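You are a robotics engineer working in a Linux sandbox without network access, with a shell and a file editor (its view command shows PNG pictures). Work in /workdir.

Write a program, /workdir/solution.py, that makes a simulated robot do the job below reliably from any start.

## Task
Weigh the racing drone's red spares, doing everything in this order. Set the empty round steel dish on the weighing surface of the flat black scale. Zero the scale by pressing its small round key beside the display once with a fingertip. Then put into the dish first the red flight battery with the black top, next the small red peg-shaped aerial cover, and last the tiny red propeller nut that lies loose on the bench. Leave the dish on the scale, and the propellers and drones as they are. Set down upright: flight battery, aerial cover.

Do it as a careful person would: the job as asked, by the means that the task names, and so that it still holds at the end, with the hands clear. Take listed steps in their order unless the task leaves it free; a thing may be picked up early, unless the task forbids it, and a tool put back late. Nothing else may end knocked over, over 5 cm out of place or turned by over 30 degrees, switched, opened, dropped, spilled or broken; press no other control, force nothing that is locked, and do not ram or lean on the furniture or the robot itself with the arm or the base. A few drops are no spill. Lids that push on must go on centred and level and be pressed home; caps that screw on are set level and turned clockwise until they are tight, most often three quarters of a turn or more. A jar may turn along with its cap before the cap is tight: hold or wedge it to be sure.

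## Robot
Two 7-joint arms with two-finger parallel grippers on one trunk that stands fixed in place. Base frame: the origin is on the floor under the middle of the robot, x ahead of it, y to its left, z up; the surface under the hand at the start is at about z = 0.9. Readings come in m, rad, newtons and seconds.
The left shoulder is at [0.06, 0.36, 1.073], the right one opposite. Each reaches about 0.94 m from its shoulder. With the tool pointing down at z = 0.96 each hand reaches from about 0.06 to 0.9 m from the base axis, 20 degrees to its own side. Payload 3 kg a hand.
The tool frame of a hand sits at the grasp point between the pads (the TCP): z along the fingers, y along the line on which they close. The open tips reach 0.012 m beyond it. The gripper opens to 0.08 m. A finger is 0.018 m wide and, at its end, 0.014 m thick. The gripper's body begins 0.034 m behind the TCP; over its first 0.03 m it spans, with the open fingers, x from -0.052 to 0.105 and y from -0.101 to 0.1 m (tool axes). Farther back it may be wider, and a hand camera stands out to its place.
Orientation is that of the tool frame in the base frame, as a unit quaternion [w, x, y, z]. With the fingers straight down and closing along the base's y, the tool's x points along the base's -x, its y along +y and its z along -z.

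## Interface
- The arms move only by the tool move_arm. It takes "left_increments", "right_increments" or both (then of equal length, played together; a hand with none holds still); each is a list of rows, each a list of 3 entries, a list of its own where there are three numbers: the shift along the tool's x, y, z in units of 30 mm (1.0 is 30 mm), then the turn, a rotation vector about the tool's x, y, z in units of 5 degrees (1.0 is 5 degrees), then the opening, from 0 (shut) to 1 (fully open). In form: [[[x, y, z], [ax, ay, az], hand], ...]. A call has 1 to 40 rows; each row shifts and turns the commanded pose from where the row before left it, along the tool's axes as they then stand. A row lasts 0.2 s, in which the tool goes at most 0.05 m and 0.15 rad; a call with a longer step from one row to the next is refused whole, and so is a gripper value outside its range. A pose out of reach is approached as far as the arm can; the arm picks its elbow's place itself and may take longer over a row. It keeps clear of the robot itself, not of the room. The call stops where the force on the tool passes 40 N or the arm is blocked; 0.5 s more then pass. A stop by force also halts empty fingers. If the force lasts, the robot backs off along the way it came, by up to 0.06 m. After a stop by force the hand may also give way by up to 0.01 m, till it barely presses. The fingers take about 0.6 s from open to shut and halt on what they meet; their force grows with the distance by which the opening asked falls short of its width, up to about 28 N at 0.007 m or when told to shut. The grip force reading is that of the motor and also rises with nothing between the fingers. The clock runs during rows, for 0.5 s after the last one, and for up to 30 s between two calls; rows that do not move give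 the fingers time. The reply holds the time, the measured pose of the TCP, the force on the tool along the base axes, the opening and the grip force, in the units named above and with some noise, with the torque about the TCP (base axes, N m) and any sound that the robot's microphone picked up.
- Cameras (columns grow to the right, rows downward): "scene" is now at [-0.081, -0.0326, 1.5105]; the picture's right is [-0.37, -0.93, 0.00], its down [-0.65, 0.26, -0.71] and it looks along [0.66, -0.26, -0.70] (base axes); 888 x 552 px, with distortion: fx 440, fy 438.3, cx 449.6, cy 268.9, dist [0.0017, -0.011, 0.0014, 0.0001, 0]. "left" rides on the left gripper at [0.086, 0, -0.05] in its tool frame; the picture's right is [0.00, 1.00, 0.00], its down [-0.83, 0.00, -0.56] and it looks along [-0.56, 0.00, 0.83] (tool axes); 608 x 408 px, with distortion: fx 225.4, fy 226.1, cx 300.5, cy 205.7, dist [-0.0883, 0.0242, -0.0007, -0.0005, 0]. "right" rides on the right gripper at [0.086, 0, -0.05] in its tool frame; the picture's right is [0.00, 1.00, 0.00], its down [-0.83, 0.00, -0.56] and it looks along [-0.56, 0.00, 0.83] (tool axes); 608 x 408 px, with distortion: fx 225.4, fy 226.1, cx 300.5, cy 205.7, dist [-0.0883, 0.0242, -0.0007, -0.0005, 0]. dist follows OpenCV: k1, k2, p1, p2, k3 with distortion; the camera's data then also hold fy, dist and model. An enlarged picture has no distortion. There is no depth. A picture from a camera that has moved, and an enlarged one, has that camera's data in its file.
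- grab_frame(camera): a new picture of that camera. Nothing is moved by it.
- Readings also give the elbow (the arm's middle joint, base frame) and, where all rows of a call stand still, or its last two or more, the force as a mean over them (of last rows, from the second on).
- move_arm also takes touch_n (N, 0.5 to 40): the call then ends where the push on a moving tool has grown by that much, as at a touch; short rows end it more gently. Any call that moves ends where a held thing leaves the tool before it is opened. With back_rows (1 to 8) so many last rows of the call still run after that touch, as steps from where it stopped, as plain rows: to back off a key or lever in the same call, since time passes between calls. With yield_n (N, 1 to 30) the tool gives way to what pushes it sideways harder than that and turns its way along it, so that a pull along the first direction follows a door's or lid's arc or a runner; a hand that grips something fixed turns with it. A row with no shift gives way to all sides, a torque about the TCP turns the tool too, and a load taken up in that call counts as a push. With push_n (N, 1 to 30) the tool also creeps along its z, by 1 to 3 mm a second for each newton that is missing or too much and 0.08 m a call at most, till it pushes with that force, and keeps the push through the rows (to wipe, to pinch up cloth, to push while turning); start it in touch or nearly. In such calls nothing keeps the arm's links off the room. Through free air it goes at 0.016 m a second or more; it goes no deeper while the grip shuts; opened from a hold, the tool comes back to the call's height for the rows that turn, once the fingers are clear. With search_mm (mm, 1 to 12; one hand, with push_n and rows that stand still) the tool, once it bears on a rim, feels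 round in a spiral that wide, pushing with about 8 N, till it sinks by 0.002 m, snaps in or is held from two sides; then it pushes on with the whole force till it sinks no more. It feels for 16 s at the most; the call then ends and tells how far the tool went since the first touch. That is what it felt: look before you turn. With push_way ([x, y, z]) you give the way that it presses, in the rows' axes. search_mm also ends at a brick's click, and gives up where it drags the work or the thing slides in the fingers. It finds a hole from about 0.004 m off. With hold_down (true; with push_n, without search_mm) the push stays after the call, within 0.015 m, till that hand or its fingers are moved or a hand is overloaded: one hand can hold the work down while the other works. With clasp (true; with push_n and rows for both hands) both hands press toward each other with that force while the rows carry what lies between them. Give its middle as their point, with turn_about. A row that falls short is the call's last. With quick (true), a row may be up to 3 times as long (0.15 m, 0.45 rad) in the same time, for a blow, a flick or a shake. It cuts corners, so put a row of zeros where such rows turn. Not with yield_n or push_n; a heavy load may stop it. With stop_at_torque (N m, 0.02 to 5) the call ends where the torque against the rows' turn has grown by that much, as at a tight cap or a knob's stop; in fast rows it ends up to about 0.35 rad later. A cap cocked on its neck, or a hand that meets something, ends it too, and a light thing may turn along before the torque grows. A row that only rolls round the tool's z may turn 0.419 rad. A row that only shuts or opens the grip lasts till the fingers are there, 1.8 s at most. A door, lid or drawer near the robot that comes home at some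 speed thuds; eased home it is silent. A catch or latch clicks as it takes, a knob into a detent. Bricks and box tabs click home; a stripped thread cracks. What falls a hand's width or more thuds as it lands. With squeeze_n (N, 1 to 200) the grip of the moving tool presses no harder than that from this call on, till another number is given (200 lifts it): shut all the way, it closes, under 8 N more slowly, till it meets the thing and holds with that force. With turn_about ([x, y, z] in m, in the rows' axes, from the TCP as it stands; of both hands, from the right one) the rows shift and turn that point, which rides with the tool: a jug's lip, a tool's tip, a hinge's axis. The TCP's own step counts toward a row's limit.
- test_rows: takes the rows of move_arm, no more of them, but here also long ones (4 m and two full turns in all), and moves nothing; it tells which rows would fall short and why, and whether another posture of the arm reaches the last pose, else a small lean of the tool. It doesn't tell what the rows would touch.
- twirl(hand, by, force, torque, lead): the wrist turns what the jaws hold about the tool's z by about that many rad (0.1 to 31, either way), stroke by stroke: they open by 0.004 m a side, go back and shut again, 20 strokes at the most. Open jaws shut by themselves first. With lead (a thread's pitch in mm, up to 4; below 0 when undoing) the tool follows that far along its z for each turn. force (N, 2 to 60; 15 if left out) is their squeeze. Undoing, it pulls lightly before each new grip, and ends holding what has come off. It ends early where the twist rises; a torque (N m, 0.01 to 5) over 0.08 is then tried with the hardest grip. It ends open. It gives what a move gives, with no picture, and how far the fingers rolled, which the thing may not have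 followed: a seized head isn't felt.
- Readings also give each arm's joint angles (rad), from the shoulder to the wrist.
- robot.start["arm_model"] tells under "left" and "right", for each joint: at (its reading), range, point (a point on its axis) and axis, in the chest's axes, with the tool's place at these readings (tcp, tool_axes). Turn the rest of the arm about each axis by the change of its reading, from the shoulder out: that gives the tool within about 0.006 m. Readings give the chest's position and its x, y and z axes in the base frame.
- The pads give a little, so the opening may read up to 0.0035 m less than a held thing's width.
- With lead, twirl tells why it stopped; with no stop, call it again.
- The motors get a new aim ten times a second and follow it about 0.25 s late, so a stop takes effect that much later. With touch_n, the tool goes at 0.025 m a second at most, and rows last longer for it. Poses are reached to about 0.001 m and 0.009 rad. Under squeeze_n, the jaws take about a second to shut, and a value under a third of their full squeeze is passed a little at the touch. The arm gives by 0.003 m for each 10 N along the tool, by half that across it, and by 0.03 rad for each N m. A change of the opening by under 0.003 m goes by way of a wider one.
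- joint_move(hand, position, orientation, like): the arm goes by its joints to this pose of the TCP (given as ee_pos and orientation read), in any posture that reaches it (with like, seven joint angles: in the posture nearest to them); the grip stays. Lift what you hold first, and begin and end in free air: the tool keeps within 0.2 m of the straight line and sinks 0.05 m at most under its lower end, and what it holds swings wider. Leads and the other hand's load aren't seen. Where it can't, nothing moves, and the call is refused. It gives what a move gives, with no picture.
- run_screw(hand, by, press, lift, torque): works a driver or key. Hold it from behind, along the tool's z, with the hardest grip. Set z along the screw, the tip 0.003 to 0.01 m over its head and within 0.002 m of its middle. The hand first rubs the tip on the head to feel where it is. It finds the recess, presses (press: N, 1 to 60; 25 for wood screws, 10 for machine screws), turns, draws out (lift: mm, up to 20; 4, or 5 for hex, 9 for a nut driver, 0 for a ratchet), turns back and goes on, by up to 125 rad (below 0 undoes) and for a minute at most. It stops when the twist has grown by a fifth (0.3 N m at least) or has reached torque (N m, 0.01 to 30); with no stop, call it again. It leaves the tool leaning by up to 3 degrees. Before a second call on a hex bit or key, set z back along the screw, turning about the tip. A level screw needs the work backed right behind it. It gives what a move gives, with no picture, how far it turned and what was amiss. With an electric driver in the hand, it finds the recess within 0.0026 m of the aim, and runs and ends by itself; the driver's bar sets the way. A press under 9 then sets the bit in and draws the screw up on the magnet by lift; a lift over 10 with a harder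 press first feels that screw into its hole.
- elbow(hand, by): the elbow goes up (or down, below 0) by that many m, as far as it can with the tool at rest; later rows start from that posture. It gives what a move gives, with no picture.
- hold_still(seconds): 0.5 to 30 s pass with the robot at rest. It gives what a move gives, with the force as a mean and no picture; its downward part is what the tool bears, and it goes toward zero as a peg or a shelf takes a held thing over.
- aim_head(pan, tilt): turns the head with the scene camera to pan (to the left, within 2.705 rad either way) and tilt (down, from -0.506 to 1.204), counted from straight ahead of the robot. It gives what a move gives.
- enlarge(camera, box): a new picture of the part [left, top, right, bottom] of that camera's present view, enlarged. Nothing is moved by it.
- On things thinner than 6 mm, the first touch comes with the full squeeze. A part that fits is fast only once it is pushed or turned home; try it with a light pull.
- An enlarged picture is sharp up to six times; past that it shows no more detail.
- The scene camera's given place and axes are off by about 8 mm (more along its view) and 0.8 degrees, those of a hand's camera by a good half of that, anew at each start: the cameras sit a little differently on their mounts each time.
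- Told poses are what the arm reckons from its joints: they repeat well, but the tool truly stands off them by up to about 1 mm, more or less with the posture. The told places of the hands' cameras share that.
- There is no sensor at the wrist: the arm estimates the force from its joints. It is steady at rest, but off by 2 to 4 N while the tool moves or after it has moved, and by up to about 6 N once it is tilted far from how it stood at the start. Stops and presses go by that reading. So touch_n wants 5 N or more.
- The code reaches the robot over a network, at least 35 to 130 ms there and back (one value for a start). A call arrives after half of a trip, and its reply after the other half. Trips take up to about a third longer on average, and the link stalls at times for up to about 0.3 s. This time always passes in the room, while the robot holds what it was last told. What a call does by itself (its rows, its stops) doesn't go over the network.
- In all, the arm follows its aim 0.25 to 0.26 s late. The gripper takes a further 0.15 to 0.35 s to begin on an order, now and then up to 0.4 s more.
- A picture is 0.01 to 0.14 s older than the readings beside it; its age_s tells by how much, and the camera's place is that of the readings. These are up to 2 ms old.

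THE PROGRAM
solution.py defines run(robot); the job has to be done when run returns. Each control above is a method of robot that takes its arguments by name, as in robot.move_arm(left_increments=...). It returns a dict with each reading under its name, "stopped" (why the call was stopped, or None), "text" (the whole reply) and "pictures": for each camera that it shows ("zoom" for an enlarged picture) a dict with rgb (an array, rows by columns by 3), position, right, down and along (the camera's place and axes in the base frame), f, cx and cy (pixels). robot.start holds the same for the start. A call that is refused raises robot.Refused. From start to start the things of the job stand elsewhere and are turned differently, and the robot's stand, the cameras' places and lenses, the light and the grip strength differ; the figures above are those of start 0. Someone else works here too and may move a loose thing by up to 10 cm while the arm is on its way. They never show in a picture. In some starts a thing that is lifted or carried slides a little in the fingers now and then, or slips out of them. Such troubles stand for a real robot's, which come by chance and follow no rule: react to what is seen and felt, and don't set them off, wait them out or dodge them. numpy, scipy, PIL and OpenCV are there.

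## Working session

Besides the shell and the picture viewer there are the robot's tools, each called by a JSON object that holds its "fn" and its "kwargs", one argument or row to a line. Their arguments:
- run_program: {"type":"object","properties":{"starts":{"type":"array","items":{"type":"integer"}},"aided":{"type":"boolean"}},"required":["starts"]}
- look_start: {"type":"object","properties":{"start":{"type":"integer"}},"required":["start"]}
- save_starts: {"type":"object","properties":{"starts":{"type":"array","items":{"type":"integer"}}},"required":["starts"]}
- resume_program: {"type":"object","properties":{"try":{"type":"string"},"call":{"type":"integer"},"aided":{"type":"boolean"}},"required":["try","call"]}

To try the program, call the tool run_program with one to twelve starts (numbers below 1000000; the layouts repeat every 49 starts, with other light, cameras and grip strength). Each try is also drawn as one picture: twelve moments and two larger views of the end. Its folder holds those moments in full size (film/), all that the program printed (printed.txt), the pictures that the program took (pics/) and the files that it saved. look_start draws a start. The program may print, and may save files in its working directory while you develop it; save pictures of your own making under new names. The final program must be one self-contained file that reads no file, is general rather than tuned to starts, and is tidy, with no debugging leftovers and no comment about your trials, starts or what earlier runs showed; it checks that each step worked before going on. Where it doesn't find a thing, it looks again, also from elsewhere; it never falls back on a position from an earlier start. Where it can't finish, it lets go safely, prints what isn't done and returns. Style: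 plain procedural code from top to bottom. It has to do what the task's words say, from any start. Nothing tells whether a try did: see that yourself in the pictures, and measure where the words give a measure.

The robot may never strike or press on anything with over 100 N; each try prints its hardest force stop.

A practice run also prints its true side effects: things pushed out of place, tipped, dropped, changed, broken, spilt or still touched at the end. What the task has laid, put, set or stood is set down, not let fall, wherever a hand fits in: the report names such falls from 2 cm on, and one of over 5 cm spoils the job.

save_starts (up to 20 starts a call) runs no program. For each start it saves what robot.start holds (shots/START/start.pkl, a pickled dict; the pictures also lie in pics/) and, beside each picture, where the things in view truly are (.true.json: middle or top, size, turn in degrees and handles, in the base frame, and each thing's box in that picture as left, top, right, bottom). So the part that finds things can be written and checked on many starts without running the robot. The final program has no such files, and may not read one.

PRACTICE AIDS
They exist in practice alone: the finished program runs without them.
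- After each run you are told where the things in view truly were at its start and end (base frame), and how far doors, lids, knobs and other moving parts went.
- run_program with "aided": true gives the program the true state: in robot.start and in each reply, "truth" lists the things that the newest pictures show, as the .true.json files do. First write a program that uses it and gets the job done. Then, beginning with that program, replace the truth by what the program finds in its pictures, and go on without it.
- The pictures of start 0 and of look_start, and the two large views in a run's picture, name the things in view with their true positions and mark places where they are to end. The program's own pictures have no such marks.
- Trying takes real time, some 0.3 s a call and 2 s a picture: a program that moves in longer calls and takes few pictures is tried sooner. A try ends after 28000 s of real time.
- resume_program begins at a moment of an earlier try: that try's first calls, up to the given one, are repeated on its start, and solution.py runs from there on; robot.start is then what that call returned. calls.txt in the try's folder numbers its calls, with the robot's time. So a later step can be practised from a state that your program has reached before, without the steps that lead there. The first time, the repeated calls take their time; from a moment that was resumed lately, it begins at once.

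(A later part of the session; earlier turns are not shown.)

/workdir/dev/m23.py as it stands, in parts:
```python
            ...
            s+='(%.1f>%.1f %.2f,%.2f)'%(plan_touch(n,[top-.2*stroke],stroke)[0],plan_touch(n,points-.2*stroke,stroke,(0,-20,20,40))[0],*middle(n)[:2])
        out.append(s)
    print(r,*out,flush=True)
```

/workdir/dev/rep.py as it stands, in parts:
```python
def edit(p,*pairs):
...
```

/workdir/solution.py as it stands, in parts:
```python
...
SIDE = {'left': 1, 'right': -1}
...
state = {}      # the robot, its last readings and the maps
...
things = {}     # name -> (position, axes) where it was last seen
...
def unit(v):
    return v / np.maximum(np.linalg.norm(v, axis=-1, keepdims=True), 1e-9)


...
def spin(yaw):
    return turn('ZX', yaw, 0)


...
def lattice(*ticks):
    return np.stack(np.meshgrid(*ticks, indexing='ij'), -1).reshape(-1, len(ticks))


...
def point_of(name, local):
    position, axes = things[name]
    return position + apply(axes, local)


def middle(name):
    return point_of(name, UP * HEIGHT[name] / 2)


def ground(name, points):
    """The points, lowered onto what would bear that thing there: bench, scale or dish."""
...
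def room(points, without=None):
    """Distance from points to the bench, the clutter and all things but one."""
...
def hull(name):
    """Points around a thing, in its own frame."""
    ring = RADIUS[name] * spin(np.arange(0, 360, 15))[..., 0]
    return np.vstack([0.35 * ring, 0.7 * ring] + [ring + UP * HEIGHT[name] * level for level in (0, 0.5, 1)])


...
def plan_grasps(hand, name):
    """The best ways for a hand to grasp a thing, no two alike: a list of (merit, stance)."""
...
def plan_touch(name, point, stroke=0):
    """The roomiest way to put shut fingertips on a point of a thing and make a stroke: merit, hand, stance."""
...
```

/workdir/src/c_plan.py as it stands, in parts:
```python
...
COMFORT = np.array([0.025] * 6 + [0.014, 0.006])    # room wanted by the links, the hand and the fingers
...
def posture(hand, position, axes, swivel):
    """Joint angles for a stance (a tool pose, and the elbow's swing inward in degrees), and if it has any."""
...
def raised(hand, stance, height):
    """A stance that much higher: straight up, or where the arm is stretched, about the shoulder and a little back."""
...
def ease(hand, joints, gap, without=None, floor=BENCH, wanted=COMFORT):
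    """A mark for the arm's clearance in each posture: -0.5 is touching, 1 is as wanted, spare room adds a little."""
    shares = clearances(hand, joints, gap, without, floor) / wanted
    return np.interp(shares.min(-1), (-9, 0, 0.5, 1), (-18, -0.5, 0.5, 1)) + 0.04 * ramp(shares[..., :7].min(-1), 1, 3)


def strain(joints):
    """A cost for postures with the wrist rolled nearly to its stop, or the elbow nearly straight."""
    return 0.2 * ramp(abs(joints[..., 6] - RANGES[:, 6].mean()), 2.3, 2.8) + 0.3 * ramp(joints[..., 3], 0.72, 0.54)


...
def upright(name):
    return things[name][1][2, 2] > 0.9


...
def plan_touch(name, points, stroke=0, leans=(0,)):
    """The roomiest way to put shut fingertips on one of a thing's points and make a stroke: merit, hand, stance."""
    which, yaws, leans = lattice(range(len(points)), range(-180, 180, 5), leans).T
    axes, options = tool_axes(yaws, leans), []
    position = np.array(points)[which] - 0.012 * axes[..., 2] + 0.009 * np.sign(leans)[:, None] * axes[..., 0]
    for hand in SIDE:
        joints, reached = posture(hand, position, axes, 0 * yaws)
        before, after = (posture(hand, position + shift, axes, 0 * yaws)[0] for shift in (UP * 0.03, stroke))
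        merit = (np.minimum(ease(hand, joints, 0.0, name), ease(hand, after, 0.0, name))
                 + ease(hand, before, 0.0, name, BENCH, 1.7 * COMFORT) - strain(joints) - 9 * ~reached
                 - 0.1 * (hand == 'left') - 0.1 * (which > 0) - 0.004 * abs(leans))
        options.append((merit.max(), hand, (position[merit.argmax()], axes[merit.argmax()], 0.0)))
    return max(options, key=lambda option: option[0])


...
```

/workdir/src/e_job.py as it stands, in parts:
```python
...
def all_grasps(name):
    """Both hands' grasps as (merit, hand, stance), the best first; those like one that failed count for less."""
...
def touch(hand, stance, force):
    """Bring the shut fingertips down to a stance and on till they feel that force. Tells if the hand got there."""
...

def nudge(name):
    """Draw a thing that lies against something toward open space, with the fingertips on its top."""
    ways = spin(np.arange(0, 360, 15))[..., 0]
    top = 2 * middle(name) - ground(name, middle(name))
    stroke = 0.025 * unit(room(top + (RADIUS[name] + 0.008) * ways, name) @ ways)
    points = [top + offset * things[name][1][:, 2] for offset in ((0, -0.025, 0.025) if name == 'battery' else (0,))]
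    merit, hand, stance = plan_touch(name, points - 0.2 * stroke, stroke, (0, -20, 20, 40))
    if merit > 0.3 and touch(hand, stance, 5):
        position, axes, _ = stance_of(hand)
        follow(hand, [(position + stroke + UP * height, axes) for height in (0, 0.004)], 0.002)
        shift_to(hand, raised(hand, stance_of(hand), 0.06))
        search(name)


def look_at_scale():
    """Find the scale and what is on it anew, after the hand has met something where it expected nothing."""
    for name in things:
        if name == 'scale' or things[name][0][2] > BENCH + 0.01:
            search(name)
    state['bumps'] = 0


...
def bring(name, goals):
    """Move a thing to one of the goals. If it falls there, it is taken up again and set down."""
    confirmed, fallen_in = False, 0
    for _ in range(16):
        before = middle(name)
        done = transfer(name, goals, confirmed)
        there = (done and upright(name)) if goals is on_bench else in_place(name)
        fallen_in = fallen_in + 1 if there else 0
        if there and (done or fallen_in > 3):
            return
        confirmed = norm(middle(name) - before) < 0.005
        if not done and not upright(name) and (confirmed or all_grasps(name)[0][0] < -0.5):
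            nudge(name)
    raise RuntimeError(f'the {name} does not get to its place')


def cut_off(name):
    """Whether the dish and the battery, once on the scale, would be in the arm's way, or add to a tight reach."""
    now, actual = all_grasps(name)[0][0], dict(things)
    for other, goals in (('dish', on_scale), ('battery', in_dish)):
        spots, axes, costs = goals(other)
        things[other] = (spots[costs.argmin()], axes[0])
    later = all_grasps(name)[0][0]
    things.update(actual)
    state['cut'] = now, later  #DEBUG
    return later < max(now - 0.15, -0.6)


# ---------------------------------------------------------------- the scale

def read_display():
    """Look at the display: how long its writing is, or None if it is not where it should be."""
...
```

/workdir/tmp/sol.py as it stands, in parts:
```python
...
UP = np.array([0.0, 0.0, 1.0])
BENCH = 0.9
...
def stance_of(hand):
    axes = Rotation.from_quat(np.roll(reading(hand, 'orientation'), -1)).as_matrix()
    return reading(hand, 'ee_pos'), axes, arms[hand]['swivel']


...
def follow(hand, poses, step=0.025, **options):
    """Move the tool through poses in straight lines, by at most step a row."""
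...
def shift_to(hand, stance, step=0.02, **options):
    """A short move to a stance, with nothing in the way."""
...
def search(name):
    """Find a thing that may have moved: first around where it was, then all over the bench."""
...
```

```bash
cd /workdir && cat > tmp/e.py <<'E'
import sys; sys.path.insert(0,'dev')
from rep import edit
edit('c_plan.py',("        joints, reached = posture(hand, position, axes, 0 * yaws)\n        before, after","        options.append((merit.max(), hand, (position[merit"),
'''        joints, reached = posture(hand, np.array([position + UP * 0.03, position, position + stroke]), axes, 0 * yaws)
        merit = (ease(hand, joints[0], 0.0, name, BENCH, 1.7 * COMFORT) + ease(hand, joints[1:], 0.0, name).min(0)
                 - strain(joints[1]) - 9 * ~reached[1:].all(0)
                 - 0.1 * (hand == 'left') - 0.1 * (which > 0) - 0.004 * abs(leans))
''')
edit('e_job.py',
'''with the fingertips on its top."""''','''with the fingertips on its top. Tells if it could."""''',
("    if merit > 0.3 and touch(hand, stance, 5):","def look_at_scale"),'''    if merit < 0.3 or not touch(hand, stance, 5):
        return False
    position, axes, _ = stance_of(hand)
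    follow(hand, [(position + stroke + UP * height, axes) for height in (0, 0.004)], 0.002)
    shift_to(hand, raised(hand, stance_of(hand), 0.06))
    search(name)
    return True


''',
("        if not done and not upright(name) and (confirmed or","    raise RuntimeError(f'the {name} does not get"),
'''        for stuck in (confirmed and not done, False, False):
            if upright(name) or not (stuck or all_grasps(name)[0][0] < -0.4) or not nudge(name):
                break
''')
E
python tmp/e.py; python dev/m23.py cover 038_start40; python dev/m23.py battery 038_start40; ./build.sh dev; cat dev/resume.py dev/drop.py; sed -n 170,184p runs/038_start40/calls.txt | cut -c1-100
```

```text
1606 solution.py
# usage: resume.py RUN VIEW names...   appends a harness that restores the state as of that view
import pickle,sys,base64,zlib
V,m,g,maps=pickle.load(open('runs/'+sys.argv[1]+'/views.pkl','rb'));v,T,th,ar=V[int(sys.argv[2])]
blob=base64.b64encode(zlib.compress(pickle.dumps((m,g,maps,th,{h:a[1] for h,a in ar.items()})))).decode()
open('solution.py','a').write('''
import base64,zlib
def _run(robot):
    m,g,maps,th,ar=pickle.loads(zlib.decompress(base64.b64decode(%r)))
    state.update(robot=robot, readings=robot.start, regrasped={'cover'}, failed=[], outlines={name: outline(name, 0.35 * SIGHTS, 500) for name in HEIGHT}, **maps)
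    mounts.update(m);gains.update(g);things.update(th);arms.update(ar);command('hold_still',seconds=.5);state['head']=snap('scene');map_clutter()
    names=%r;search(names[0])
    for n in names:bring(n,on_scale if n=='dish' else in_dish)
'''%(blob,sys.argv[3:]))

# ---- fault injection: let go of each named load once, somewhere on its way
_pass = pass_along; _R = np.random.default_rng()
def pass_along(hand, path, goal):
    n = arms[hand]['load'] and arms[hand]['load'][0]
    if n in _DROP and not (n == 'cover' and goal[0][2] < .965):
        _DROP.remove(n); k = int(len(path) * _R.uniform(.3, 1))
        _pass(hand, path[:k + 1], stance_at(hand, path[k])); _log('INJECT', n, stance_of(hand)[0])
        set_gap(hand, float(reading(hand, 'finger_gap')) + .007); set_gap(hand, 0.0); return
    _pass(hand, path, goal)
170 273.8 s move_arm
171 274.9 s hold_still
172 275.0 s grab_frame
173 275.9 s move_arm
174 277.6 s hold_still
175 282.9 s move_arm
176 284.0 s hold_still
177 284.1 s grab_frame
178 287.7 s move_arm
179 288.8 s hold_still
180 289.0 s grab_frame
181 289.1 s enlarge
182 296.6 s move_arm
183 297.7 s hold_still
184 297.8 s grab_frameTraceback (most recent call last):
  File "/workdir/dev/m23.py", line 23, in <module>
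    s+='(%.1f>%.1f %.2f,%.2f)'%(plan_touch(n,[top-.2*stroke],stroke)[0],plan_touch(n,points-.2*stroke,stroke,(0,-20,20,40))[0],*middle(n)[:2])
                                ~~~~~~~~~~^^^^^^^^^^^^^^^^^^^^^^^^^^
  File "/workdir/tmp/sol.py", line 794, in plan_touch
    merit = (ease(hand, joints[0], 0.0, name, BENCH, 1.7 * COMFORT) + ease(hand, joints[1:], 0.0, name).min(0)
                                                                      ~~~~^^^^^^^^^^^^^^^^^^^^^^^^^^^^^
  File "/workdir/tmp/sol.py", line 661, in ease
    shares = clearances(hand, joints, gap, without, floor) / wanted
             ~~~~~~~~~~^^^^^^^^^^^^^^^^^^^^^^^^^^^^^^^^^^^
  File "/workdir/tmp/sol.py", line 649, in clearances
    chain, parts = frames(hand, joints), []
                   ~~~~~~^^^^^^^^^^^^^^
  File "/workdir/tmp/sol.py", line 565, in frames
    axes = axes @ turn('XZ', twist, angles[..., k])
                  ~~~~^^^^^^^^^^^^^^^^^^^^^^^^^^^^^
  File "/workdir/tmp/sol.py", line 72, in turn
    return Rotation.from_euler(order, angles, degrees=True).as_matrix()
           ~~~~~~~~~~~~~~~~~~~^^^^^^^^^^^^^^^^^^^^^^^^^^^^^
  File "scipy/spatial/transform/_rotation.pyx", line 1428, in scipy.spatial.transform._rotation.Rotation.from_euler
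  File "scipy/spatial/transform/_rotation.pyx", line 541, in scipy.spatial.transform._rotation._format_angles
ValueError: Expected `angles` to be at most 2-dimensional with width equal to number of axes specified, got (2, 72, 2) for shape
Traceback (most recent call last):
  File "/workdir/dev/m23.py", line 23, in <module>
    s+='(%.1f>%.1f %.2f,%.2f)'%(plan_touch(n,[top-.2*stroke],stroke)[0],plan_touch(n,points-.2*stroke,stroke,(0,-20,20,40))[0],*middle(n)[:2])
                                ~~~~~~~~~~^^^^^^^^^^^^^^^^^^^^^^^^^^
  File "/workdir/tmp/sol.py", line 794, in plan_touch
    merit = (ease(hand, joints[0], 0.0, name, BENCH, 1.7 * COMFORT) + ease(hand, joints[1:], 0.0, name).min(0)
                                                                      ~~~~^^^^^^^^^^^^^^^^^^^^^^^^^^^^^
  File "/workdir/tmp/sol.py", line 661, in ease
    shares = clearances(hand, joints, gap, without, floor) / wanted
             ~~~~~~~~~~^^^^^^^^^^^^^^^^^^^^^^^^^^^^^^^^^^^
  File "/workdir/tmp/sol.py", line 649, in clearances
    chain, parts = frames(hand, joints), []
                   ~~~~~~^^^^^^^^^^^^^^
  File "/workdir/tmp/sol.py", line 565, in frames
    axes = axes @ turn('XZ', twist, angles[..., k])
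                  ~~~~^^^^^^^^^^^^^^^^^^^^^^^^^^^^^
  File "/workdir/tmp/sol.py", line 72, in turn
    return Rotation.from_euler(order, angles, degrees=True).as_matrix()
           ~~~~~~~~~~~~~~~~~~~^^^^^^^^^^^^^^^^^^^^^^^^^^^^^
  File "scipy/spatial/transform/_rotation.pyx", line 1428, in scipy.spatial.transform._rotation.Rotation.from_euler
  File "scipy/spatial/transform/_rotation.pyx", line 541, in scipy.spatial.transform._rotation._format_angles
ValueError: Expected `angles` to be at most 2-dimensional with width equal to number of axes specified, got (2, 72, 2) for shape
```

```bash
cd /workdir && cat > tmp/e.py <<'E'
import sys; sys.path.insert(0,'dev')
from rep import edit
edit('c_plan.py',("        joints, reached = posture(hand, np.array([position + UP * 0.03","        options.append((merit.max(), hand, (position[merit"),
'''        (above, start, end), reached = zip(*(posture(hand, position + shift, axes, 0 * yaws)
                                             for shift in (UP * 0.03, 0, stroke)))
        merit = (np.minimum(ease(hand, start, 0.0, name), ease(hand, end, 0.0, name)) - strain(start)
                 + ease(hand, above, 0.0, name, BENCH, 1.7 * COMFORT) - 9 * ~np.all(reached, 0)
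                 - 0.1 * (hand == 'left') - 0.1 * (which > 0) - 0.004 * abs(leans))
''')
E
python tmp/e.py; python dev/m23.py cover 038_start40 038_start15 2>&1 | tail -3; python dev/m23.py battery 038_start40 2>&1 | tail -3; sed -i "s/regrasped={'cover'}/regrasped=[], bumps=0/; s/for name in HEIGHT}/for name in ('scale',*SPARES)}/; s/    for n in names:bring/    if not upright(names[0]) and all_grasps(names[0])[0][0]<-.4: nudge(names[0])\n    for n in names:bring/" dev/resume.py; ./build.sh dev; python dev/resume.py 038_start40 56 battery
```

```text
038_start40 0.7 -0.4(-7.3>1.8 0.81,0.00) 0.7 -1.0(-7.4>-3.2 0.90,0.02) 1.0 0.7 -0.7(-7.0>2.0 0.78,-0.01) 1.0 1.0 0.8 1.0 -0.6(-7.3>1.6 0.82,-0.00) 0.7 0.7
038_start15 0.7 -0.6(-9.0>1.4 0.84,-0.00) 1.0 0.8 0.7 1.0 0.7 -0.3(-8.0>1.9 0.81,0.03) 1.0 0.6 0.9 0.8 1.0 0.0
038_start40 -1.0(-1.4>1.8 0.61,-0.32) 0.0 0.4 0.9 0.1 0.9 0.9 0.9 0.6 0.9 0.9 0.9 0.6 0.9
1607 solution.py
```

{"fn": "resume_program", "kwargs": {
  "try": "038_start40",
  "call": 181,
  "aided": true
}}

```text
start 40: the program ran to its end; ended at 481 s after 93 calls; force stops 0; side effects: pack tipped; picture: runs/039_start40/film.png
truly, at the start (base frame, m): steel parts dish middle [0.372, -0.209, 0.921], turned -11.0 degrees; kitchen scale pan top [0.382, 0.06, 0.918], turned 90.0 degrees; kitchen scale tare button middle [0.474, 0.109, 0.919], slid to -0.0 (shut 0.0, open 0.002); flight battery middle [0.61, -0.185, 0.939], turned 68.0 degrees; dish top [0.372, -0.209, 0.914], turned -11.0 degrees; aerial cover middle [0.877, 0.024, 0.914], turned -90.0 degrees; propeller nut middle [0.427, -0.076, 0.903], turned -90.0 degrees; propeller nut middle [0.471, 0.202, 1.072], turned -90.0 degrees; research drone rear right motor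 middle [0.471, 0.202, 1.054], turned to -0.0 degrees (shut 0.0, open 360.0); propeller nut middle [0.3, 0.283, 1.072], turned -90.0 degrees; research drone front right motor middle [0.3, 0.283, 1.054], turned to -0.0 degrees (shut 0.0, open 360.0); propeller nut middle [0.549, -0.325, 0.993], turned -90.0 degrees; large clockwise propeller middle [0.567, -0.333, 0.986], turned -22.0 degrees; research drone middle [0.448, 0.357, 1.032], turned -90.0 degrees; survey drone front left motor middle [0.549, -0.325, 0.976], turned to 0.0 degrees (shut 0.0, open 360.0); second research drone front right motor middle [0.705, 0.302, 1.052], turned to -0.0 degrees (shut 0.0, open 360.0)
truly, at the end (base frame, m): steel parts dish middle [0.383, 0.06, 0.939], turned 11.0 degrees; kitchen scale pan top [0.382, 0.06, 0.918], turned 90.0 degrees; kitchen scale tare button middle [0.474, 0.109, 0.919], slid to -0.0 (shut 0.0, open 0.002); flight battery middle [0.624, -0.296, 0.919], turned -159.0 degrees; dish top [0.383, 0.06, 0.932], turned 11.0 degrees; aerial cover middle [0.877, 0.024, 0.914], turned -90.0 degrees; propeller nut middle [0.427, -0.076, 0.903], turned -90.0 degrees; propeller nut middle [0.536, -0.334, 0.993], turned -85.0 degrees; large clockwise propeller middle [0.555, -0.34, 0.986], turned -17.0 degrees; survey drone front left motor middle [0.536, -0.334, 0.976], turned to 4.7 degrees (shut 0.0, open 360.0); propeller nut middle [0.687, -0.159, 0.936], turned -90.0 degrees; far racing drone front right motor middle [0.687, -0.159, 0.919], turned to -0.0 degrees (shut 0.0, open 360.0); propeller nut middle [0.863, -0.208, 0.936], turned -90.0 degrees; far racing drone rear right motor middle [0.863, -0.208, 0.919], turned to -0.0 degrees (shut 0.0, open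 360.0); propeller nut middle [0.43, 0.512, 1.072], turned -90.0 degrees; survey drone middle [0.449, -0.488, 1.004], turned -90.0 degrees
truly, parts that move: kitchen scale tare button slides from 0 (shut) to 2 (open) mm: -0 at the start, -0 to 1.5 on the way, -0 at the end; research drone rear right motor turns from 0 (shut) to 360 (open) degrees: -0 at the start, -0 to -0 on the way, -0 at the end; research drone front right motor turns from 0 (shut) to 360 (open) degrees: -0 at the start, -0 to -0 on the way, -0 at the end; survey drone front left motor turns from 0 (shut) to 360 (open) degrees: 0 at the start, -15.7 to 4.7 on the way, 4.7 at the end; second research drone front right motor turns from 0 (shut) to 360 (open) degrees: -0 at the start, -0 to -0 on the way, -0 at the end; research drone front left motor turns from 0 (shut) to 360 (open) degrees: -0 at the start, -0 to -0 on the way, -0 at the end; research drone rear left motor turns from 0 (shut) to 360 (open) degrees: -0 at the start, -0 to -0 on the way, -0 at the end; far racing drone front left motor turns from 0 (shut) to 360 (open) degrees: -0 at the start, -0 to -0 on the way, -0 at the end
Traceback (most recent call last):
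  File "solution.py", line 1601, in run
    try: _run(_Robot(robot))
         ~~~~^^^^^^^^^^^^^^^
  File "solution.py", line 1616, in _run
    for n in names:bring(n,on_scale if n=='dish' else in_dish)
                   ~~~~~^^^^^^^^^^^^^^^^^^^^^^^^^^^^^^^^^^^^^^
  File "solution.py", line 1418, in bring
    done = transfer(name, goals, confirmed)
  File "solution.py", line 1392, in transfer
    raise RuntimeError(f'there is no room to grasp the {name}')
RuntimeError: there is no room to grasp the battery
```

```bash
cd /workdir && grep -vE "route|travel -> ok|snap|y180 l15|y-180 l15|y80 l15|y-?0 l15" runs/039_start40/log.txt | sed -E 's/ +/ /g' | cut -c1-150 | head -60
```

```text
 292 search battery
 312 accept -> battery True 0.85 [ 0.609 -0.319 0.919] z[ 0.4 -0.9 0. ] yaw -70 TRUE [0.614, -0.32, 0.919] yaw 122.0 tilt 90 foot 0.9
 312 nudge battery
 318 #13 m r [0.5979, -0.3007, 1.0133] y40 l40 b-0 s0 sw-20 q -0.3,0.5,0.7,1.6 gap 0.0 F [1.8, -0.4, -0.5] 
 319 #14 m r [0.597, -0.3002, 0.9642] y40 l40 b-0 s0 sw-21 q -0.3,0.6,0.7,1.6 gap 0.0 F [0.7, 0.1, 0.9] 
 321 #15 m r [0.5969, -0.2999, 0.954] y40 l40 b0 s0 sw-21 q -0.3,0.6,0.7,1.7 gap 0.0 F [1.6, -0.8, 1.7] stopped in row 8 (right hand): the force on th
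 321 SHIFT flight battery [0.614, -0.32, 0.919] [0.617, -0.312, 0.919] 90
 325 #16 m r [0.6076, -0.2772, 0.9571] y40 l40 b0 s0 sw-22 q -0.3,0.6,0.7,1.6 gap 0.0 F [1.3, -1.1, 0.4] 
 326 #17 m r [0.6072, -0.2775, 1.0172] y40 l40 b0 s0 sw-21 q -0.3,0.6,0.7,1.5 gap 0.0 F [1.4, -0.9, 0.0] 
 326 search battery
 345 accept -> battery True 0.68 [ 0.613 -0.31 0.919] z[ 0.4 -0.9 0. ] yaw -72 TRUE [0.617, -0.312, 0.919] yaw -156.0 tilt 90 foot 0.9
 345 plan_transfer -> battery -1.37 of -1.37
 345 pick battery r [0.6201, -0.329, 0.919] y-68 l48 b0 s0 [135 85 20 21 -6 16 -3 -1]
 352 #28 m r [0.6201, -0.3289, 1.0137] y-68 l48 b0 s0 sw42 q -2.4,-0.8,1.9,1.7 gap 0.0542 F [0.5, -1.8, -3.2] 
 353 accept -> battery True 0.81 [ 0.613 -0.311 0.919] z[ 0.4 -0.9 0. ] yaw -73 TRUE [0.617, -0.312, 0.919] yaw -156.0 tilt 90 foot 0.9
 356 #31 m r [0.6209, -0.3294, 0.9657] y-68 l48 b-0 s0 sw44 q -2.4,-0.8,1.9,1.8 gap 0.0539 F [1.5, -1.8, 1.1] 
 357 accept -> battery True 0.83 [ 0.613 -0.312 0.919] z[ 0.4 -0.9 0. ] yaw -73 TRUE [0.617, -0.312, 0.919] yaw -156.0 tilt 90 foot 0.9
 360 #34 m r [0.622, -0.329, 0.9359] y-68 l48 b-0 s0 sw45 q -2.4,-0.9,2.0,1.8 gap 0.0536 F [3.4, 0.4, 3.1] stopped in row 9 (right hand): the force on
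 361 #35 m r [0.6219, -0.3289, 0.9361] y-68 l49 b-0 s0 sw45 q -2.4,-0.9,2.0,1.8 gap 0.0539 F [3.4, 1.0, 3.1] 
 362 #36 m r [0.6204, -0.3302, 0.9793] y-68 l48 b-0 s0 sw44 q -2.4,-0.8,1.9,1.8 gap 0.0545 F [-0.4, -1.2, -0.9] 
 362 pick -> False
 362 search battery
 371 #37 m r [0.5945, -0.3172, 1.0629] y165 l12 b-4 s0 sw18 q -1.1,-0.3,1.2,2.3 gap 0.0542 F [1.4, -0.7, -0.8] 
 383 #44 m r [0.628, -0.2987, 1.0187] y40 l15 b0 s0 sw53 q -1.8,-0.9,1.7,1.8 gap 0.0542 F [0.8, 0.1, 0.9] 
 384 accept -> battery True 0.72 [ 0.613 -0.31 0.919] z[ 0.3 -0.9 0. ] yaw -71 TRUE [0.617, -0.311, 0.919] yaw -157.0 tilt 90 foot 0.9
 384 nudge battery
 388 #48 m r [0.6029, -0.2901, 1.0138] y39 l40 b0 s0 sw59 q -2.0,-1.0,1.8,1.6 gap 0.0 F [1.6, 0.6, 0.5] 
 390 #49 m r [0.6027, -0.29, 0.9647] y40 l40 b-0 s0 sw60 q -2.0,-1.1,1.8,1.6 gap 0.0 F [0.7, 0.3, 1.0] 
 392 #50 m r [0.6028, -0.2903, 0.9541] y40 l40 b0 s0 sw60 q -2.0,-1.1,1.8,1.6 gap 0.0 F [1.3, -0.5, 2.1] stopped in row 8 (right hand): the force on t
 396 #51 m r [0.6129, -0.268, 0.9583] y40 l40 b0 s0 sw60 q -2.0,-1.1,1.8,1.5 gap 0.0 F [0.3, -0.6, 1.8] 
 397 #52 m r [0.6125, -0.2674, 1.0183] y40 l40 b0 s0 sw59 q -2.0,-1.0,1.8,1.5 gap 0.0 F [-0.4, 1.8, 0.2] 
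 397 search battery
 414 #59 m r [0.6275, -0.2969, 1.0188] y40 l15 b-0 s0 sw49 q -1.9,-0.8,1.7,1.8 gap 0.0 F [0.3, -0.2, -0.3] 
 415 accept -> battery True 0.73 [ 0.612 -0.309 0.919] z[ 0.3 -0.9 0. ] yaw -73 TRUE [0.618, -0.311, 0.919] yaw 10.0 tilt 90 foot 0.9
 415 nudge battery
 419 #63 m r [0.6031, -0.2895, 1.0131] y40 l40 b0 s0 sw55 q -2.0,-1.0,1.8,1.6 gap 0.0 F [1.0, -0.1, 0.5] 
 421 #64 m r [0.6021, -0.2901, 0.9653] y40 l40 b-0 s0 sw55 q -2.0,-1.0,1.9,1.6 gap 0.0 F [0.3, 0.1, 0.9] 
 423 #65 m r [0.6022, -0.2894, 0.9541] y40 l40 b-0 s0 sw55 q -2.0,-1.0,1.9,1.6 gap 0.0 F [1.0, -0.4, 1.2] stopped in row 9 (right hand): the force on 
 423 SHIFT flight battery [0.618, -0.311, 0.919] [0.621, -0.303, 0.919] 90
 427 #66 m r [0.6137, -0.2685, 0.9576] y40 l40 b-0 s0 sw55 q -2.0,-1.0,1.9,1.5 gap 0.0 F [1.1, 0.0, 0.2] 
 428 #67 m r [0.6134, -0.268, 1.0175] y40 l40 b-0 s0 sw55 q -2.0,-1.0,1.8,1.5 gap 0.0 F [0.2, -0.5, 0.0] 
 428 search battery
 445 #74 m r [0.6276, -0.2956, 1.0191] y40 l15 b-0 s0 sw35 q -1.9,-0.6,1.9,1.8 gap 0.0 F [2.3, -0.6, -0.2] 
 446 accept -> battery True 0.74 [ 0.616 -0.301 0.919] z[ 0.3 -1. 0. ] yaw -77 TRUE [0.621, -0.303, 0.919] yaw -159.0 tilt 90 foot 0.9
 446 nudge battery
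 451 #78 m r [0.615, -0.3056, 1.0132] y40 l40 b-0 s0 sw45 q -2.1,-0.8,2.0,1.6 gap 0.0 F [-0.3, -0.6, 1.0] 
 452 #79 m r [0.614, -0.3056, 0.9649] y40 l40 b0 s0 sw44 q -2.1,-0.9,2.0,1.6 gap 0.0 F [1.2, 0.0, 1.7] 
 454 #80 m r [0.6142, -0.3047, 0.9542] y40 l40 b0 s0 sw45 q -2.1,-0.9,2.0,1.6 gap 0.0 F [1.0, 0.1, 2.0] stopped in row 7 (right hand): the force on th
 454 SHIFT flight battery [0.621, -0.303, 0.919] [0.624, -0.296, 0.919] 90
 458 #81 m r [0.6261, -0.2832, 0.9576] y40 l40 b0 s0 sw45 q -2.1,-0.9,2.1,1.5 gap 0.0 F [1.4, 0.4, 1.1] 
 459 #82 m r [0.6258, -0.2834, 1.0174] y40 l40 b0 s0 sw45 q -2.1,-0.9,2.0,1.5 gap 0.0 F [1.4, 0.1, 0.6] 
 459 search battery
 477 #89 m r [0.6349, -0.2942, 1.0196] y20 l15 b0 s0 sw27 q -2.1,-0.5,2.1,1.8 gap 0.0 F [1.4, -0.8, -0.4] 
 478 accept -> battery True 0.75 [ 0.62 -0.294 0.919] z[ 0.3 -1. 0. ] yaw -77 TRUE [0.624, -0.296, 0.919] yaw -159.0 tilt 90 foot 0.9
 478 plan_transfer -> battery -2.75 of -2.75
 478 Traceback (most recent call last):
 File "solution.py", line 1601, in run
 try: _run(_Robot(robot))
 ~~~~^^^^^^^^^^^^^^^
 File "solution.py", line 1616, in _run
```

```bash
cd /workdir && cat > tmp/e.py <<'E'
import sys; sys.path.insert(0,'dev')
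from rep import edit
edit('e_job.py',
("def nudge(name):","def look_at_scale"),'''def graspable(name, **poses):
    """The merit of the best grasp of a thing, supposing that some things had these poses."""
    actual = dict(things)
    things.update(poses)
    best = max((merit for hand in SIDE for merit, _ in plan_grasps(hand, name)), default=-9)
    things.update(actual)
    return best


def plan_nudge(name):
    """The stroke over free ground after which a lying thing is easiest to grasp: merit, hand, stance, stroke."""
    position, axes = things[name]
    top = 2 * middle(name) - ground(name, middle(name))
    tops = [top + offset * axes[:, 2] for offset in ((0, -0.02, 0.02) if name == 'battery' else (0,))]
    points, options = point_of(name, hull(name)) * [1, 1, 0] + top * UP, [(-9, None, None, None)]
    for length, yaw in lattice((0.025, 0.055), range(0, 360, 40)):
        stroke = length * spin(yaw)[:, 0]
        free = room(np.linspace(points, points + stroke, 8), name).clip(max=0.004).mean(1)
        if free.min() > free[0] - 0.0001:
            merit, hand, stance = plan_touch(name, tops - 0.005 * unit(stroke), stroke, (0, -20, 20, 40))
            if merit > 0.3:
                merit = 0.3 * merit - 4 * length + graspable(name, **{name: (position + stroke, axes)})
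                options.append((merit, hand, stance, stroke))
    return max(options, key=lambda option: option[0])


def nudge(name):
    """Draw a thing that lies in a tight spot into the open, with the fingertips on its top. Tells if it could."""
    _, hand, stance, stroke = plan_nudge(name)
    if hand is None or not touch(hand, stance, 5):
        return False
    position, axes, _ = stance_of(hand)
    press = -0.0012 * UP
    follow(hand, [(position + shift, axes) for shift in (press, stroke + press, stroke + 0.004 * UP)], 0.002)
    shift_to(hand, raised(hand, stance_of(hand), 0.06))
    search(name)
    return True


''',
"all_grasps(name)[0][0] < -0.4","graspable(name) < -0.4",
("    now, actual = all_grasps(name)[0][0], dict(things)","\n\n# ---------------------------------------------------------------- the scale"),
'''    now, actual = graspable(name), dict(things)
    for other, goals in (('dish', on_scale), ('battery', in_dish)):
        spots, axes, costs = goals(other)
        things[other] = (spots[costs.argmin()], axes[0])
    later = graspable(name)
    things.update(actual)
    state['cut'] = now, later  #DEBUG
    return later < max(now - 0.15, -0.6)
''')
s=open('dev/m23.py').read()
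i=s.index("        try:g=");j=s.index("        out.append(s)")
s=s[:i]+'''        g=graspable(n);s='%.1f'%g
        if g<-.3:
            t=time.time();m,h,st,k=plan_nudge(n)
            s+='(%.2f,%.2f: '%tuple(middle(n)[:2])+('none)' if h is None else '%s>%.1f %.0fs)'%(np.round(1000*k[:2]),graspable(n,**{n:(things[n][0]+k,things[n][1])}),time.time()-t))
'''+s[j:]
open('dev/m23.py','w').write(s)
E
python tmp/e.py; python dev/m23.py battery 038_start{40,41,43,15} 037_start{31,34} > tmp/a.txt 2>&1 & sleep 2; cd /workdir; python dev/m23.py cover 038_start{40,15} 037_start{31,34} > tmp/b.txt 2>&1; wait; tail -n 8 tmp/a.txt tmp/b.txt; sed -i "s/    if not upright(names\[0\]) and all_grasps(names\[0\])\[0\]\[0\]<-.4: nudge(names\[0\])/    for _ in range(3):\n        if upright(names[0]) or graspable(names[0])>-.4 or not nudge(names[0]):break/" dev/resume.py; ./build.sh dev; python dev/resume.py 038_start40 56 battery; tail -6 solution.py | cut -c1-150
```

```text
==> tmp/a.txt <==
038_start40 -1.0(0.61,-0.32: [55.  0.]>0.8 3s) 0.1 0.4 0.9 0.1 0.9 0.9 0.9 0.6 0.9 0.9 0.9 0.6 0.9
038_start41 0.9 -0.5(0.39,-0.06: [ 19. -16.]>0.9 26s) 0.9 0.9 0.9 -0.8(0.40,-0.05: [  4. -25.]>0.9 20s) 0.9 0.9 0.9 0.9 0.6 0.9 0.9 0.9
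038_start43 0.9 0.7 0.9 0.9 0.9 0.9 0.8 0.9 0.8 0.9 0.2 0.9 -0.3(0.61,-0.21: [-27.  48.]>0.5 3s) 0.8
038_start15 0.9 0.3 0.9 0.9 0.9 0.9 0.9 0.9 0.4 0.5 0.9 0.9 0.9 -1.0(0.61,-0.25: [-27.  48.]>0.9 9s)
037_start31 0.6 0.9 0.7 0.9 0.9 0.9 0.9 0.9 0.9 0.9 0.9 0.9 -1.0(0.46,-0.25: [10. 54.]>0.9 8s) -0.2
037_start34 0.1 0.9 0.6 -0.1 0.9 0.9 0.8 0.9 0.9 0.7 0.9 0.4 0.9 0.9

==> tmp/b.txt <==
038_start40 0.7 -0.4(0.81,0.00: [-52. -19.]>0.6 17s) 0.7 -1.0(0.90,0.02: none) 1.0 0.7 -0.8(0.78,-0.01: [-23.  -9.]>0.9 15s) 1.0 1.0 0.8 1.0 -0.5(0.82,-0.00: [-23.   9.]>0.5 16s) 0.7 0.7
038_start15 0.7 -0.5(0.84,-0.00: [-27.  48.]>-0.2 12s) 1.0 0.9 0.7 1.0 0.7 -0.2 1.0 0.7 1.0 0.8 1.0 0.1
037_start31 0.8 0.8 1.0 0.6 0.3 0.4 0.6 1.0 1.0 1.0 0.8 0.5 0.7 1.0
037_start34 0.7 0.7 1.0 0.7 -0.0 0.6 1.0 0.2 1.0 0.5 0.2 0.7 1.0 0.0
1630 solution.py
    state.update(robot=robot, readings=robot.start, regrasped=[], bumps=0, failed=[], outlines={name: outline(name, 0.35 * SIGHTS, 500) for name in ('
    mounts.update(m);gains.update(g);things.update(th);arms.update(ar);command('hold_still',seconds=.5);state['head']=snap('scene');map_clutter()
    names=['battery'];search(names[0])
    for _ in range(3):
        if upright(names[0]) or graspable(names[0])>-.4 or not nudge(names[0]):break
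    for n in names:bring(n,on_scale if n=='dish' else in_dish)
```

{"fn": "resume_program", "kwargs": {
  "try": "038_start40",
  "call": 181,
  "aided": true
}}

```text
start 40: the program ran to its end; ended at 543 s after 122 calls; force stops 0; side effects: none; picture: runs/040_start40/film.png
truly, at the start (base frame, m): steel parts dish middle [0.372, -0.209, 0.921], turned -11.0 degrees; kitchen scale pan top [0.382, 0.06, 0.918], turned 90.0 degrees; kitchen scale tare button middle [0.474, 0.109, 0.919], slid to -0.0 (shut 0.0, open 0.002); flight battery middle [0.61, -0.185, 0.939], turned 68.0 degrees; dish top [0.372, -0.209, 0.914], turned -11.0 degrees; aerial cover middle [0.877, 0.024, 0.914], turned -90.0 degrees; propeller nut middle [0.427, -0.076, 0.903], turned -90.0 degrees; propeller nut middle [0.471, 0.202, 1.072], turned -90.0 degrees; research drone rear right motor middle [0.471, 0.202, 1.054], turned to -0.0 degrees (shut 0.0, open 360.0); propeller nut middle [0.3, 0.283, 1.072], turned -90.0 degrees; research drone front right motor middle [0.3, 0.283, 1.054], turned to -0.0 degrees (shut 0.0, open 360.0); propeller nut middle [0.549, -0.325, 0.993], turned -90.0 degrees; large clockwise propeller middle [0.567, -0.333, 0.986], turned -22.0 degrees; research drone middle [0.448, 0.357, 1.032], turned -90.0 degrees; survey drone front left motor middle [0.549, -0.325, 0.976], turned to 0.0 degrees (shut 0.0, open 360.0); second research drone front right motor middle [0.705, 0.302, 1.052], turned to -0.0 degrees (shut 0.0, open 360.0)
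truly, at the end (base frame, m): steel parts dish middle [0.377, 0.076, 0.939], turned 11.0 degrees; kitchen scale pan top [0.382, 0.06, 0.918], turned 90.0 degrees; kitchen scale tare button middle [0.474, 0.109, 0.919], slid to -0.0 (shut 0.0, open 0.002); flight battery middle [0.356, 0.101, 0.971], turned -21.0 degrees; dish top [0.377, 0.076, 0.932], turned 11.0 degrees; aerial cover middle [0.877, 0.024, 0.914], turned -90.0 degrees; propeller nut middle [0.471, 0.202, 1.072], turned -90.0 degrees; research drone rear right motor middle [0.471, 0.202, 1.054], turned to -0.0 degrees (shut 0.0, open 360.0); kitchen scale middle [0.4, 0.06, 0.909], turned 90.0 degrees; propeller nut middle [0.3, 0.283, 1.072], turned -90.0 degrees; research drone front right motor middle [0.3, 0.283, 1.054], turned to -0.0 degrees (shut 0.0, open 360.0); propeller nut middle [0.43, 0.512, 1.072], turned -90.0 degrees; research drone middle [0.448, 0.357, 1.032], turned -90.0 degrees; research drone front left motor middle [0.43, 0.512, 1.054], turned to -0.0 degrees (shut 0.0, open 360.0); medium clockwise propeller middle [0.556, -0.034, 0.904], turned 44.0 degrees; usb cable middle [0.287, 0.395, 1.006]
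truly, parts that move: kitchen scale tare button slides from 0 (shut) to 2 (open) mm: -0 at the start, -0 to -0 on the way, -0 at the end; research drone rear right motor turns from 0 (shut) to 360 (open) degrees: -0 at the start, -0 to -0 on the way, -0 at the end; research drone front right motor turns from 0 (shut) to 360 (open) degrees: -0 at the start, -0 to -0 on the way, -0 at the end; survey drone front left motor turns from 0 (shut) to 360 (open) degrees: 0 at the start, 0 to 0 on the way, 0 at the end; second research drone front right motor turns from 0 (shut) to 360 (open) degrees: -0 at the start, -0 to -0 on the way, -0 at the end; far racing drone front right motor turns from 0 (shut) to 360 (open) degrees: -0 at the start, -0 to -0 on the way, -0 at the end; research drone front left motor turns from 0 (shut) to 360 (open) degrees: -0 at the start, -0 to -0 on the way, -0 at the end; survey drone front right motor turns from 0 (shut) to 360 (open) degrees: 0 at the start, 0 to 0 on the way, 0 at the end
```

```bash
cd /workdir && grep -vE "route -> None|travel -> ok|snap|y180 l15|y-180 l15|y80 l15|y-?0 l15" runs/040_start40/log.txt | sed -E 's/ +/ /g; s/ q [^ ]+//' | cut -c1-170 | head -80; cat runs/040_start40/printed.txt
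```

```text
 292 search battery
 312 accept -> battery True 0.84 [ 0.609 -0.319 0.919] z[ 0.4 -0.9 0. ] yaw -71 TRUE [0.614, -0.32, 0.919] yaw 122.0 tilt 90 foot 0.9
 312 nudge battery
 319 #13 m r [0.5964, -0.3, 1.0138] y40 l40 b0 s0 sw-20 gap 0.0 F [0.8, 0.2, 0.4] 
 320 #14 m r [0.5974, -0.3002, 0.9643] y40 l40 b0 s0 sw-21 gap 0.0 F [1.6, 0.4, 1.1] 
 322 #15 m r [0.5966, -0.2998, 0.9538] y40 l40 b-0 s0 sw-21 gap 0.0 F [1.2, 0.4, 1.5] stopped in row 8 (right hand): the force on the tool changed by as much as was asked
 322 SHIFT flight battery [0.614, -0.32, 0.919] [0.648, -0.32, 0.919] 90
 330 #16 m r [0.6533, -0.299, 0.9581] y40 l40 b-0 s0 sw-24 gap 0.0 F [0.7, -0.4, -0.4] 
 331 #17 m r [0.6532, -0.3, 1.0177] y40 l40 b-0 s0 sw-23 gap 0.0 F [1.3, 0.6, 0.9] 
 331 search battery
 350 accept -> battery True 0.72 [ 0.644 -0.318 0.919] z[ 0.2 -1. 0. ] yaw -83 TRUE [0.648, -0.32, 0.919] yaw -166.0 tilt 90 foot 0.9
 350 nudge battery
 365 #28 m r [0.6405, -0.3145, 1.0099] y45 l0 b0 s0 sw23 gap 0.0 F [0.7, 0.0, 0.0] 
 366 #29 m r [0.64, -0.3157, 0.9618] y45 l-0 b-0 s0 sw24 gap 0.0 F [1.3, 0.8, -0.2] 
 368 #30 m r [0.64, -0.3153, 0.9513] y45 l-0 b-0 s0 sw25 gap 0.0 F [0.8, 0.2, 1.1] stopped in row 8 (right hand): the force on the tool changed by as much as was asked; t
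 368 SHIFT flight battery [0.649, -0.32, 0.919] [0.69, -0.353, 0.919] 90
 376 #31 m r [0.684, -0.3507, 0.9547] y45 l-0 b-0 s0 sw29 gap 0.0 F [1.5, -0.4, 0.7] 
 377 #32 m r [0.685, -0.3505, 1.0147] y45 l0 b0 s0 sw28 gap 0.0 F [0.4, -0.9, -0.6] 
 377 search battery
 394 #39 m r [0.6628, -0.3109, 1.0197] y20 l15 b0 s0 sw35 gap 0.0 F [1.0, -1.5, 0.6] 
 395 accept -> battery True 0.74 [ 0.686 -0.35 0.919] z[ 0.2 -1. 0. ] yaw -78 TRUE [0.69, -0.353, 0.919] yaw -166.0 tilt 90 foot 0.9
 395 plan_transfer -> battery 0.26 of 0.89
 395 pick battery r [0.6881, -0.3615, 0.919] y-78 l20 b0 s0 [136 98 38 37 53 34 19 6]
 402 #43 m r [0.6887, -0.3619, 1.0137] y-78 l20 b-0 s0 sw42 gap 0.0542 F [0.4, -1.1, -0.7] 
 403 accept -> battery True 0.81 [ 0.686 -0.352 0.919] z[ 0.2 -1. 0. ] yaw -79 TRUE [0.69, -0.353, 0.919] yaw -166.0 tilt 90 foot 0.9
 406 #46 m r [0.6885, -0.3623, 0.9645] y-78 l20 b0 s0 sw43 gap 0.0542 F [0.1, 0.3, -1.7] 
 407 accept -> battery True 0.84 [ 0.686 -0.352 0.919] z[ 0.2 -1. 0. ] yaw -79 TRUE [0.69, -0.353, 0.919] yaw -166.0 tilt 90 foot 0.9
 410 #49 m r [0.6898, -0.3635, 0.9192] y-78 l20 b-0 s0 sw44 gap 0.0542 F [0.0, -2.1, 0.3] 
 412 #50 m r [0.6897, -0.3635, 0.9194] y-78 l20 b-0 s0 sw44 gap 0.0348 F [0.5, -1.5, -1.3] 
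 414 #51 m r [0.6894, -0.3637, 0.9404] y-78 l20 b-0 s0 sw43 gap 0.0348 F [0.3, -1.2, -4.0] 
 414 pick -> True
 414 put on_bench
 414 route -> battery z [0.94 0.97 0.98 0.98 0.98 0.98 0.98 0.97 0.96] [137 105 44 39 73 46 12 7] 16
 419 #52 m r [0.62, -0.2039, 0.9467] y-18 l21 b0 s0 sw36 gap 0.0354 F [0.8, -0.8, -1.6] 
 419 lower [138 151 94 121 117 60 25 13]
 420 HELD battery [ 0.608 -0.2 0.946] TRUE [0.613, -0.198, 0.92] yaw 73.0 tilt 90 foot 0.9
 421 #56 m r [0.62, -0.2039, 0.9468] y-18 l20 b-0 s0 sw36 gap 0.0348 F [0.3, -1.7, 0.8] stopped in row 3 (right hand): the force on the tool changed by as much as was ask
 423 #57 m r [0.6201, -0.2039, 0.9468] y-18 l20 b-0 s0 sw37 gap 0.0348 F [1.1, -1.0, 0.8] stopped in row 3 (right hand): the force on the tool changed by as much as was a
 424 #58 m r [0.6201, -0.2039, 0.9468] y-18 l20 b-0 s0 sw37 gap 0.0348 F [2.0, -1.6, 0.0] stopped in row 3 (right hand): the force on the tool changed by as much as was a
 425 #59 m r [0.6202, -0.2038, 0.9468] y-18 l20 b-0 s0 sw37 gap 0.0348 F [1.8, -2.0, 1.2] stopped in row 3 (right hand): the force on the tool changed by as much as was a
 425 route -> battery z [0.95 0.95 0.95 0.95 0.95 0.95 0.95 0.95 0.95] [138 156 98 122 135 74 26 32] 19
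 428 #60 m r [0.6207, -0.2014, 0.9467] y-3 l21 b-0 s0 sw37 gap 0.0348 F [0.1, -1.5, 3.2] 
 428 lower [137 152 92 131 125 75 36 13]
 430 HELD battery [ 0.608 -0.201 0.946] TRUE [0.612, -0.198, 0.92] yaw 92.0 tilt 90 foot 0.9
 431 #64 m r [0.6206, -0.2013, 0.9467] y-3 l20 b-0 s0 sw37 gap 0.0348 F [0.9, -1.1, 1.6] stopped in row 3 (right hand): the force on the tool changed by as much as was as
 433 #65 m r [0.6208, -0.2009, 0.9467] y-3 l20 b-0 s0 sw37 gap 0.0348 F [-0.1, -1.2, -0.1] stopped in row 3 (right hand): the force on the tool changed by as much as was 
 434 #66 m r [0.6207, -0.201, 0.9468] y-3 l20 b-0 s0 sw37 gap 0.0348 F [0.1, -0.7, 0.3] stopped in row 3 (right hand): the force on the tool changed by as much as was ask
 435 #67 m r [0.6207, -0.201, 0.9468] y-3 l20 b-0 s0 sw37 gap 0.0348 F [0.1, -1.0, 0.2] stopped in row 3 (right hand): the force on the tool changed by as much as was ask
 436 #68 m r [0.6207, -0.201, 0.9469] y-3 l20 b-0 s0 sw37 gap 0.0406 F [1.3, -0.7, -0.5] 
 438 #69 m r [0.6206, -0.201, 0.9469] y-3 l20 b-0 s0 sw37 gap 0.0496 F [1.5, -0.4, -0.7] 
 440 #70 m r [0.6204, -0.2008, 1.0271] y-3 l20 b-0 s0 sw36 gap 0.0496 F [1.3, -0.1, -0.4] 
 440 put -> True
 442 accept -> battery True 0.82 [ 0.61 -0.198 0.919] z[ 1. -0. 0.] yaw -2 TRUE [0.612, -0.197, 0.919] yaw -90.0 tilt 90 foot 0.9
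 442 search battery
 462 accept -> battery True 0.78 [ 0.608 -0.198 0.919] z[ 1. -0.1 -0. ] yaw -4 TRUE [0.612, -0.197, 0.919] yaw -90.0 tilt 90 foot 0.9
 462 plan_transfer -> battery 0.79 of 0.93
 462 pick battery r [0.6204, -0.1994, 0.919] y176 l-25 b0 s0 [136 142 78 132 116 73 17 6]
 474 #83 m r [0.621, -0.2001, 1.0139] y176 l-25 b-0 s0 sw22 gap 0.0536 F [0.1, -2.2, 0.2] 
 475 accept -> battery True 0.89 [ 0.61 -0.2 0.919] z[ 1. -0. -0.] yaw -2 TRUE [0.612, -0.197, 0.919] yaw -90.0 tilt 90 foot 0.9
 478 #86 m r [0.6207, -0.202, 0.9631] y176 l-25 b-0 s0 sw24 gap 0.0536 F [0.4, -0.7, -0.4] 
 480 accept -> battery True 0.90 [ 0.609 -0.199 0.919] z[ 1. -0.1 -0. ] yaw -3 TRUE [0.612, -0.197, 0.919] yaw -90.0 tilt 90 foot 0.9
 482 #89 m r [0.6214, -0.2012, 0.9199] y176 l-25 b0 s0 sw25 gap 0.0536 F [0.5, -1.9, 0.4] 
 484 #90 m r [0.6214, -0.2011, 0.9202] y176 l-25 b0 s0 sw25 gap 0.0351 F [0.2, -1.1, 0.2] 
 485 #91 m r [0.6208, -0.2009, 0.9403] y176 l-25 b0 s0 sw24 gap 0.0351 F [1.5, -0.9, -3.0] 
 485 pick -> True
 485 put on_bench
 485 route -> battery z [0.95 0.95 0.95 0.96 0.96 0.96 0.96 0.97 0.97 0.98 0.98 0.98 0.98 0.98 0.98 0.98 0.98 0.98 0.98 0.99 0.99 0.99 0.99 0.98 0.98 0.97 0.97 0.97 0.97]
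 494 #92 m r [0.6074, -0.2, 0.9714] y116 l65 b-1 s0 sw68 gap 0.0351 F [0.5, 4.0, -1.4] 
 494 lower [141 219 152 54 52 46 25 33]
 496 HELD battery [ 0.608 -0.201 0.959] TRUE [0.611, -0.2, 0.961] yaw -63.0 tilt 1 foot 0.921
 496 SHIFT steel parts dish [0.382, 0.062, 0.941] [0.382, 0.062, 0.956] 28
 499 #96 m r [0.6079, -0.1995, 0.9495] y117 l65 b-1 s0 sw68 gap 0.0351 F [1.9, 2.8, 0.5] stopped in row 14 (right hand): the force on the tool changed by as much as was a
 501 #97 m r [0.6082, -0.1991, 0.9497] y117 l65 b-1 s0 sw68 gap 0.0412 F [2.8, 3.7, 0.6] 
 502 #98 m r [0.6081, -0.1991, 0.9497] y117 l65 b-1 s0 sw68 gap 0.0502 F [3.1, 3.0, 0.9] 
 502 SHIFT steel parts dish [0.382, 0.062, 0.956] [0.377, 0.076, 0.939] 0
 504 #99 m r [0.6083, -0.1988, 1.0297] y117 l65 b-1 s0 sw67 gap 0.0502 F [2.2, 4.3, 0.6] 
 504 put -> True
 506 accept -> battery True 0.83 [ 0.606 -0.197 0.937] z[0. 0. 1.] yaw 116 TRUE [0.611, -0.199, 0.939] yaw -63.0 tilt 0 foot 0.9
 506 plan_transfer -> battery 1.01 of 1.01
 506 pick battery r [0.6059, -0.1972, 0.969] y26 l0 b0 s0 [142 208 149 133 135 94 24 57]
```

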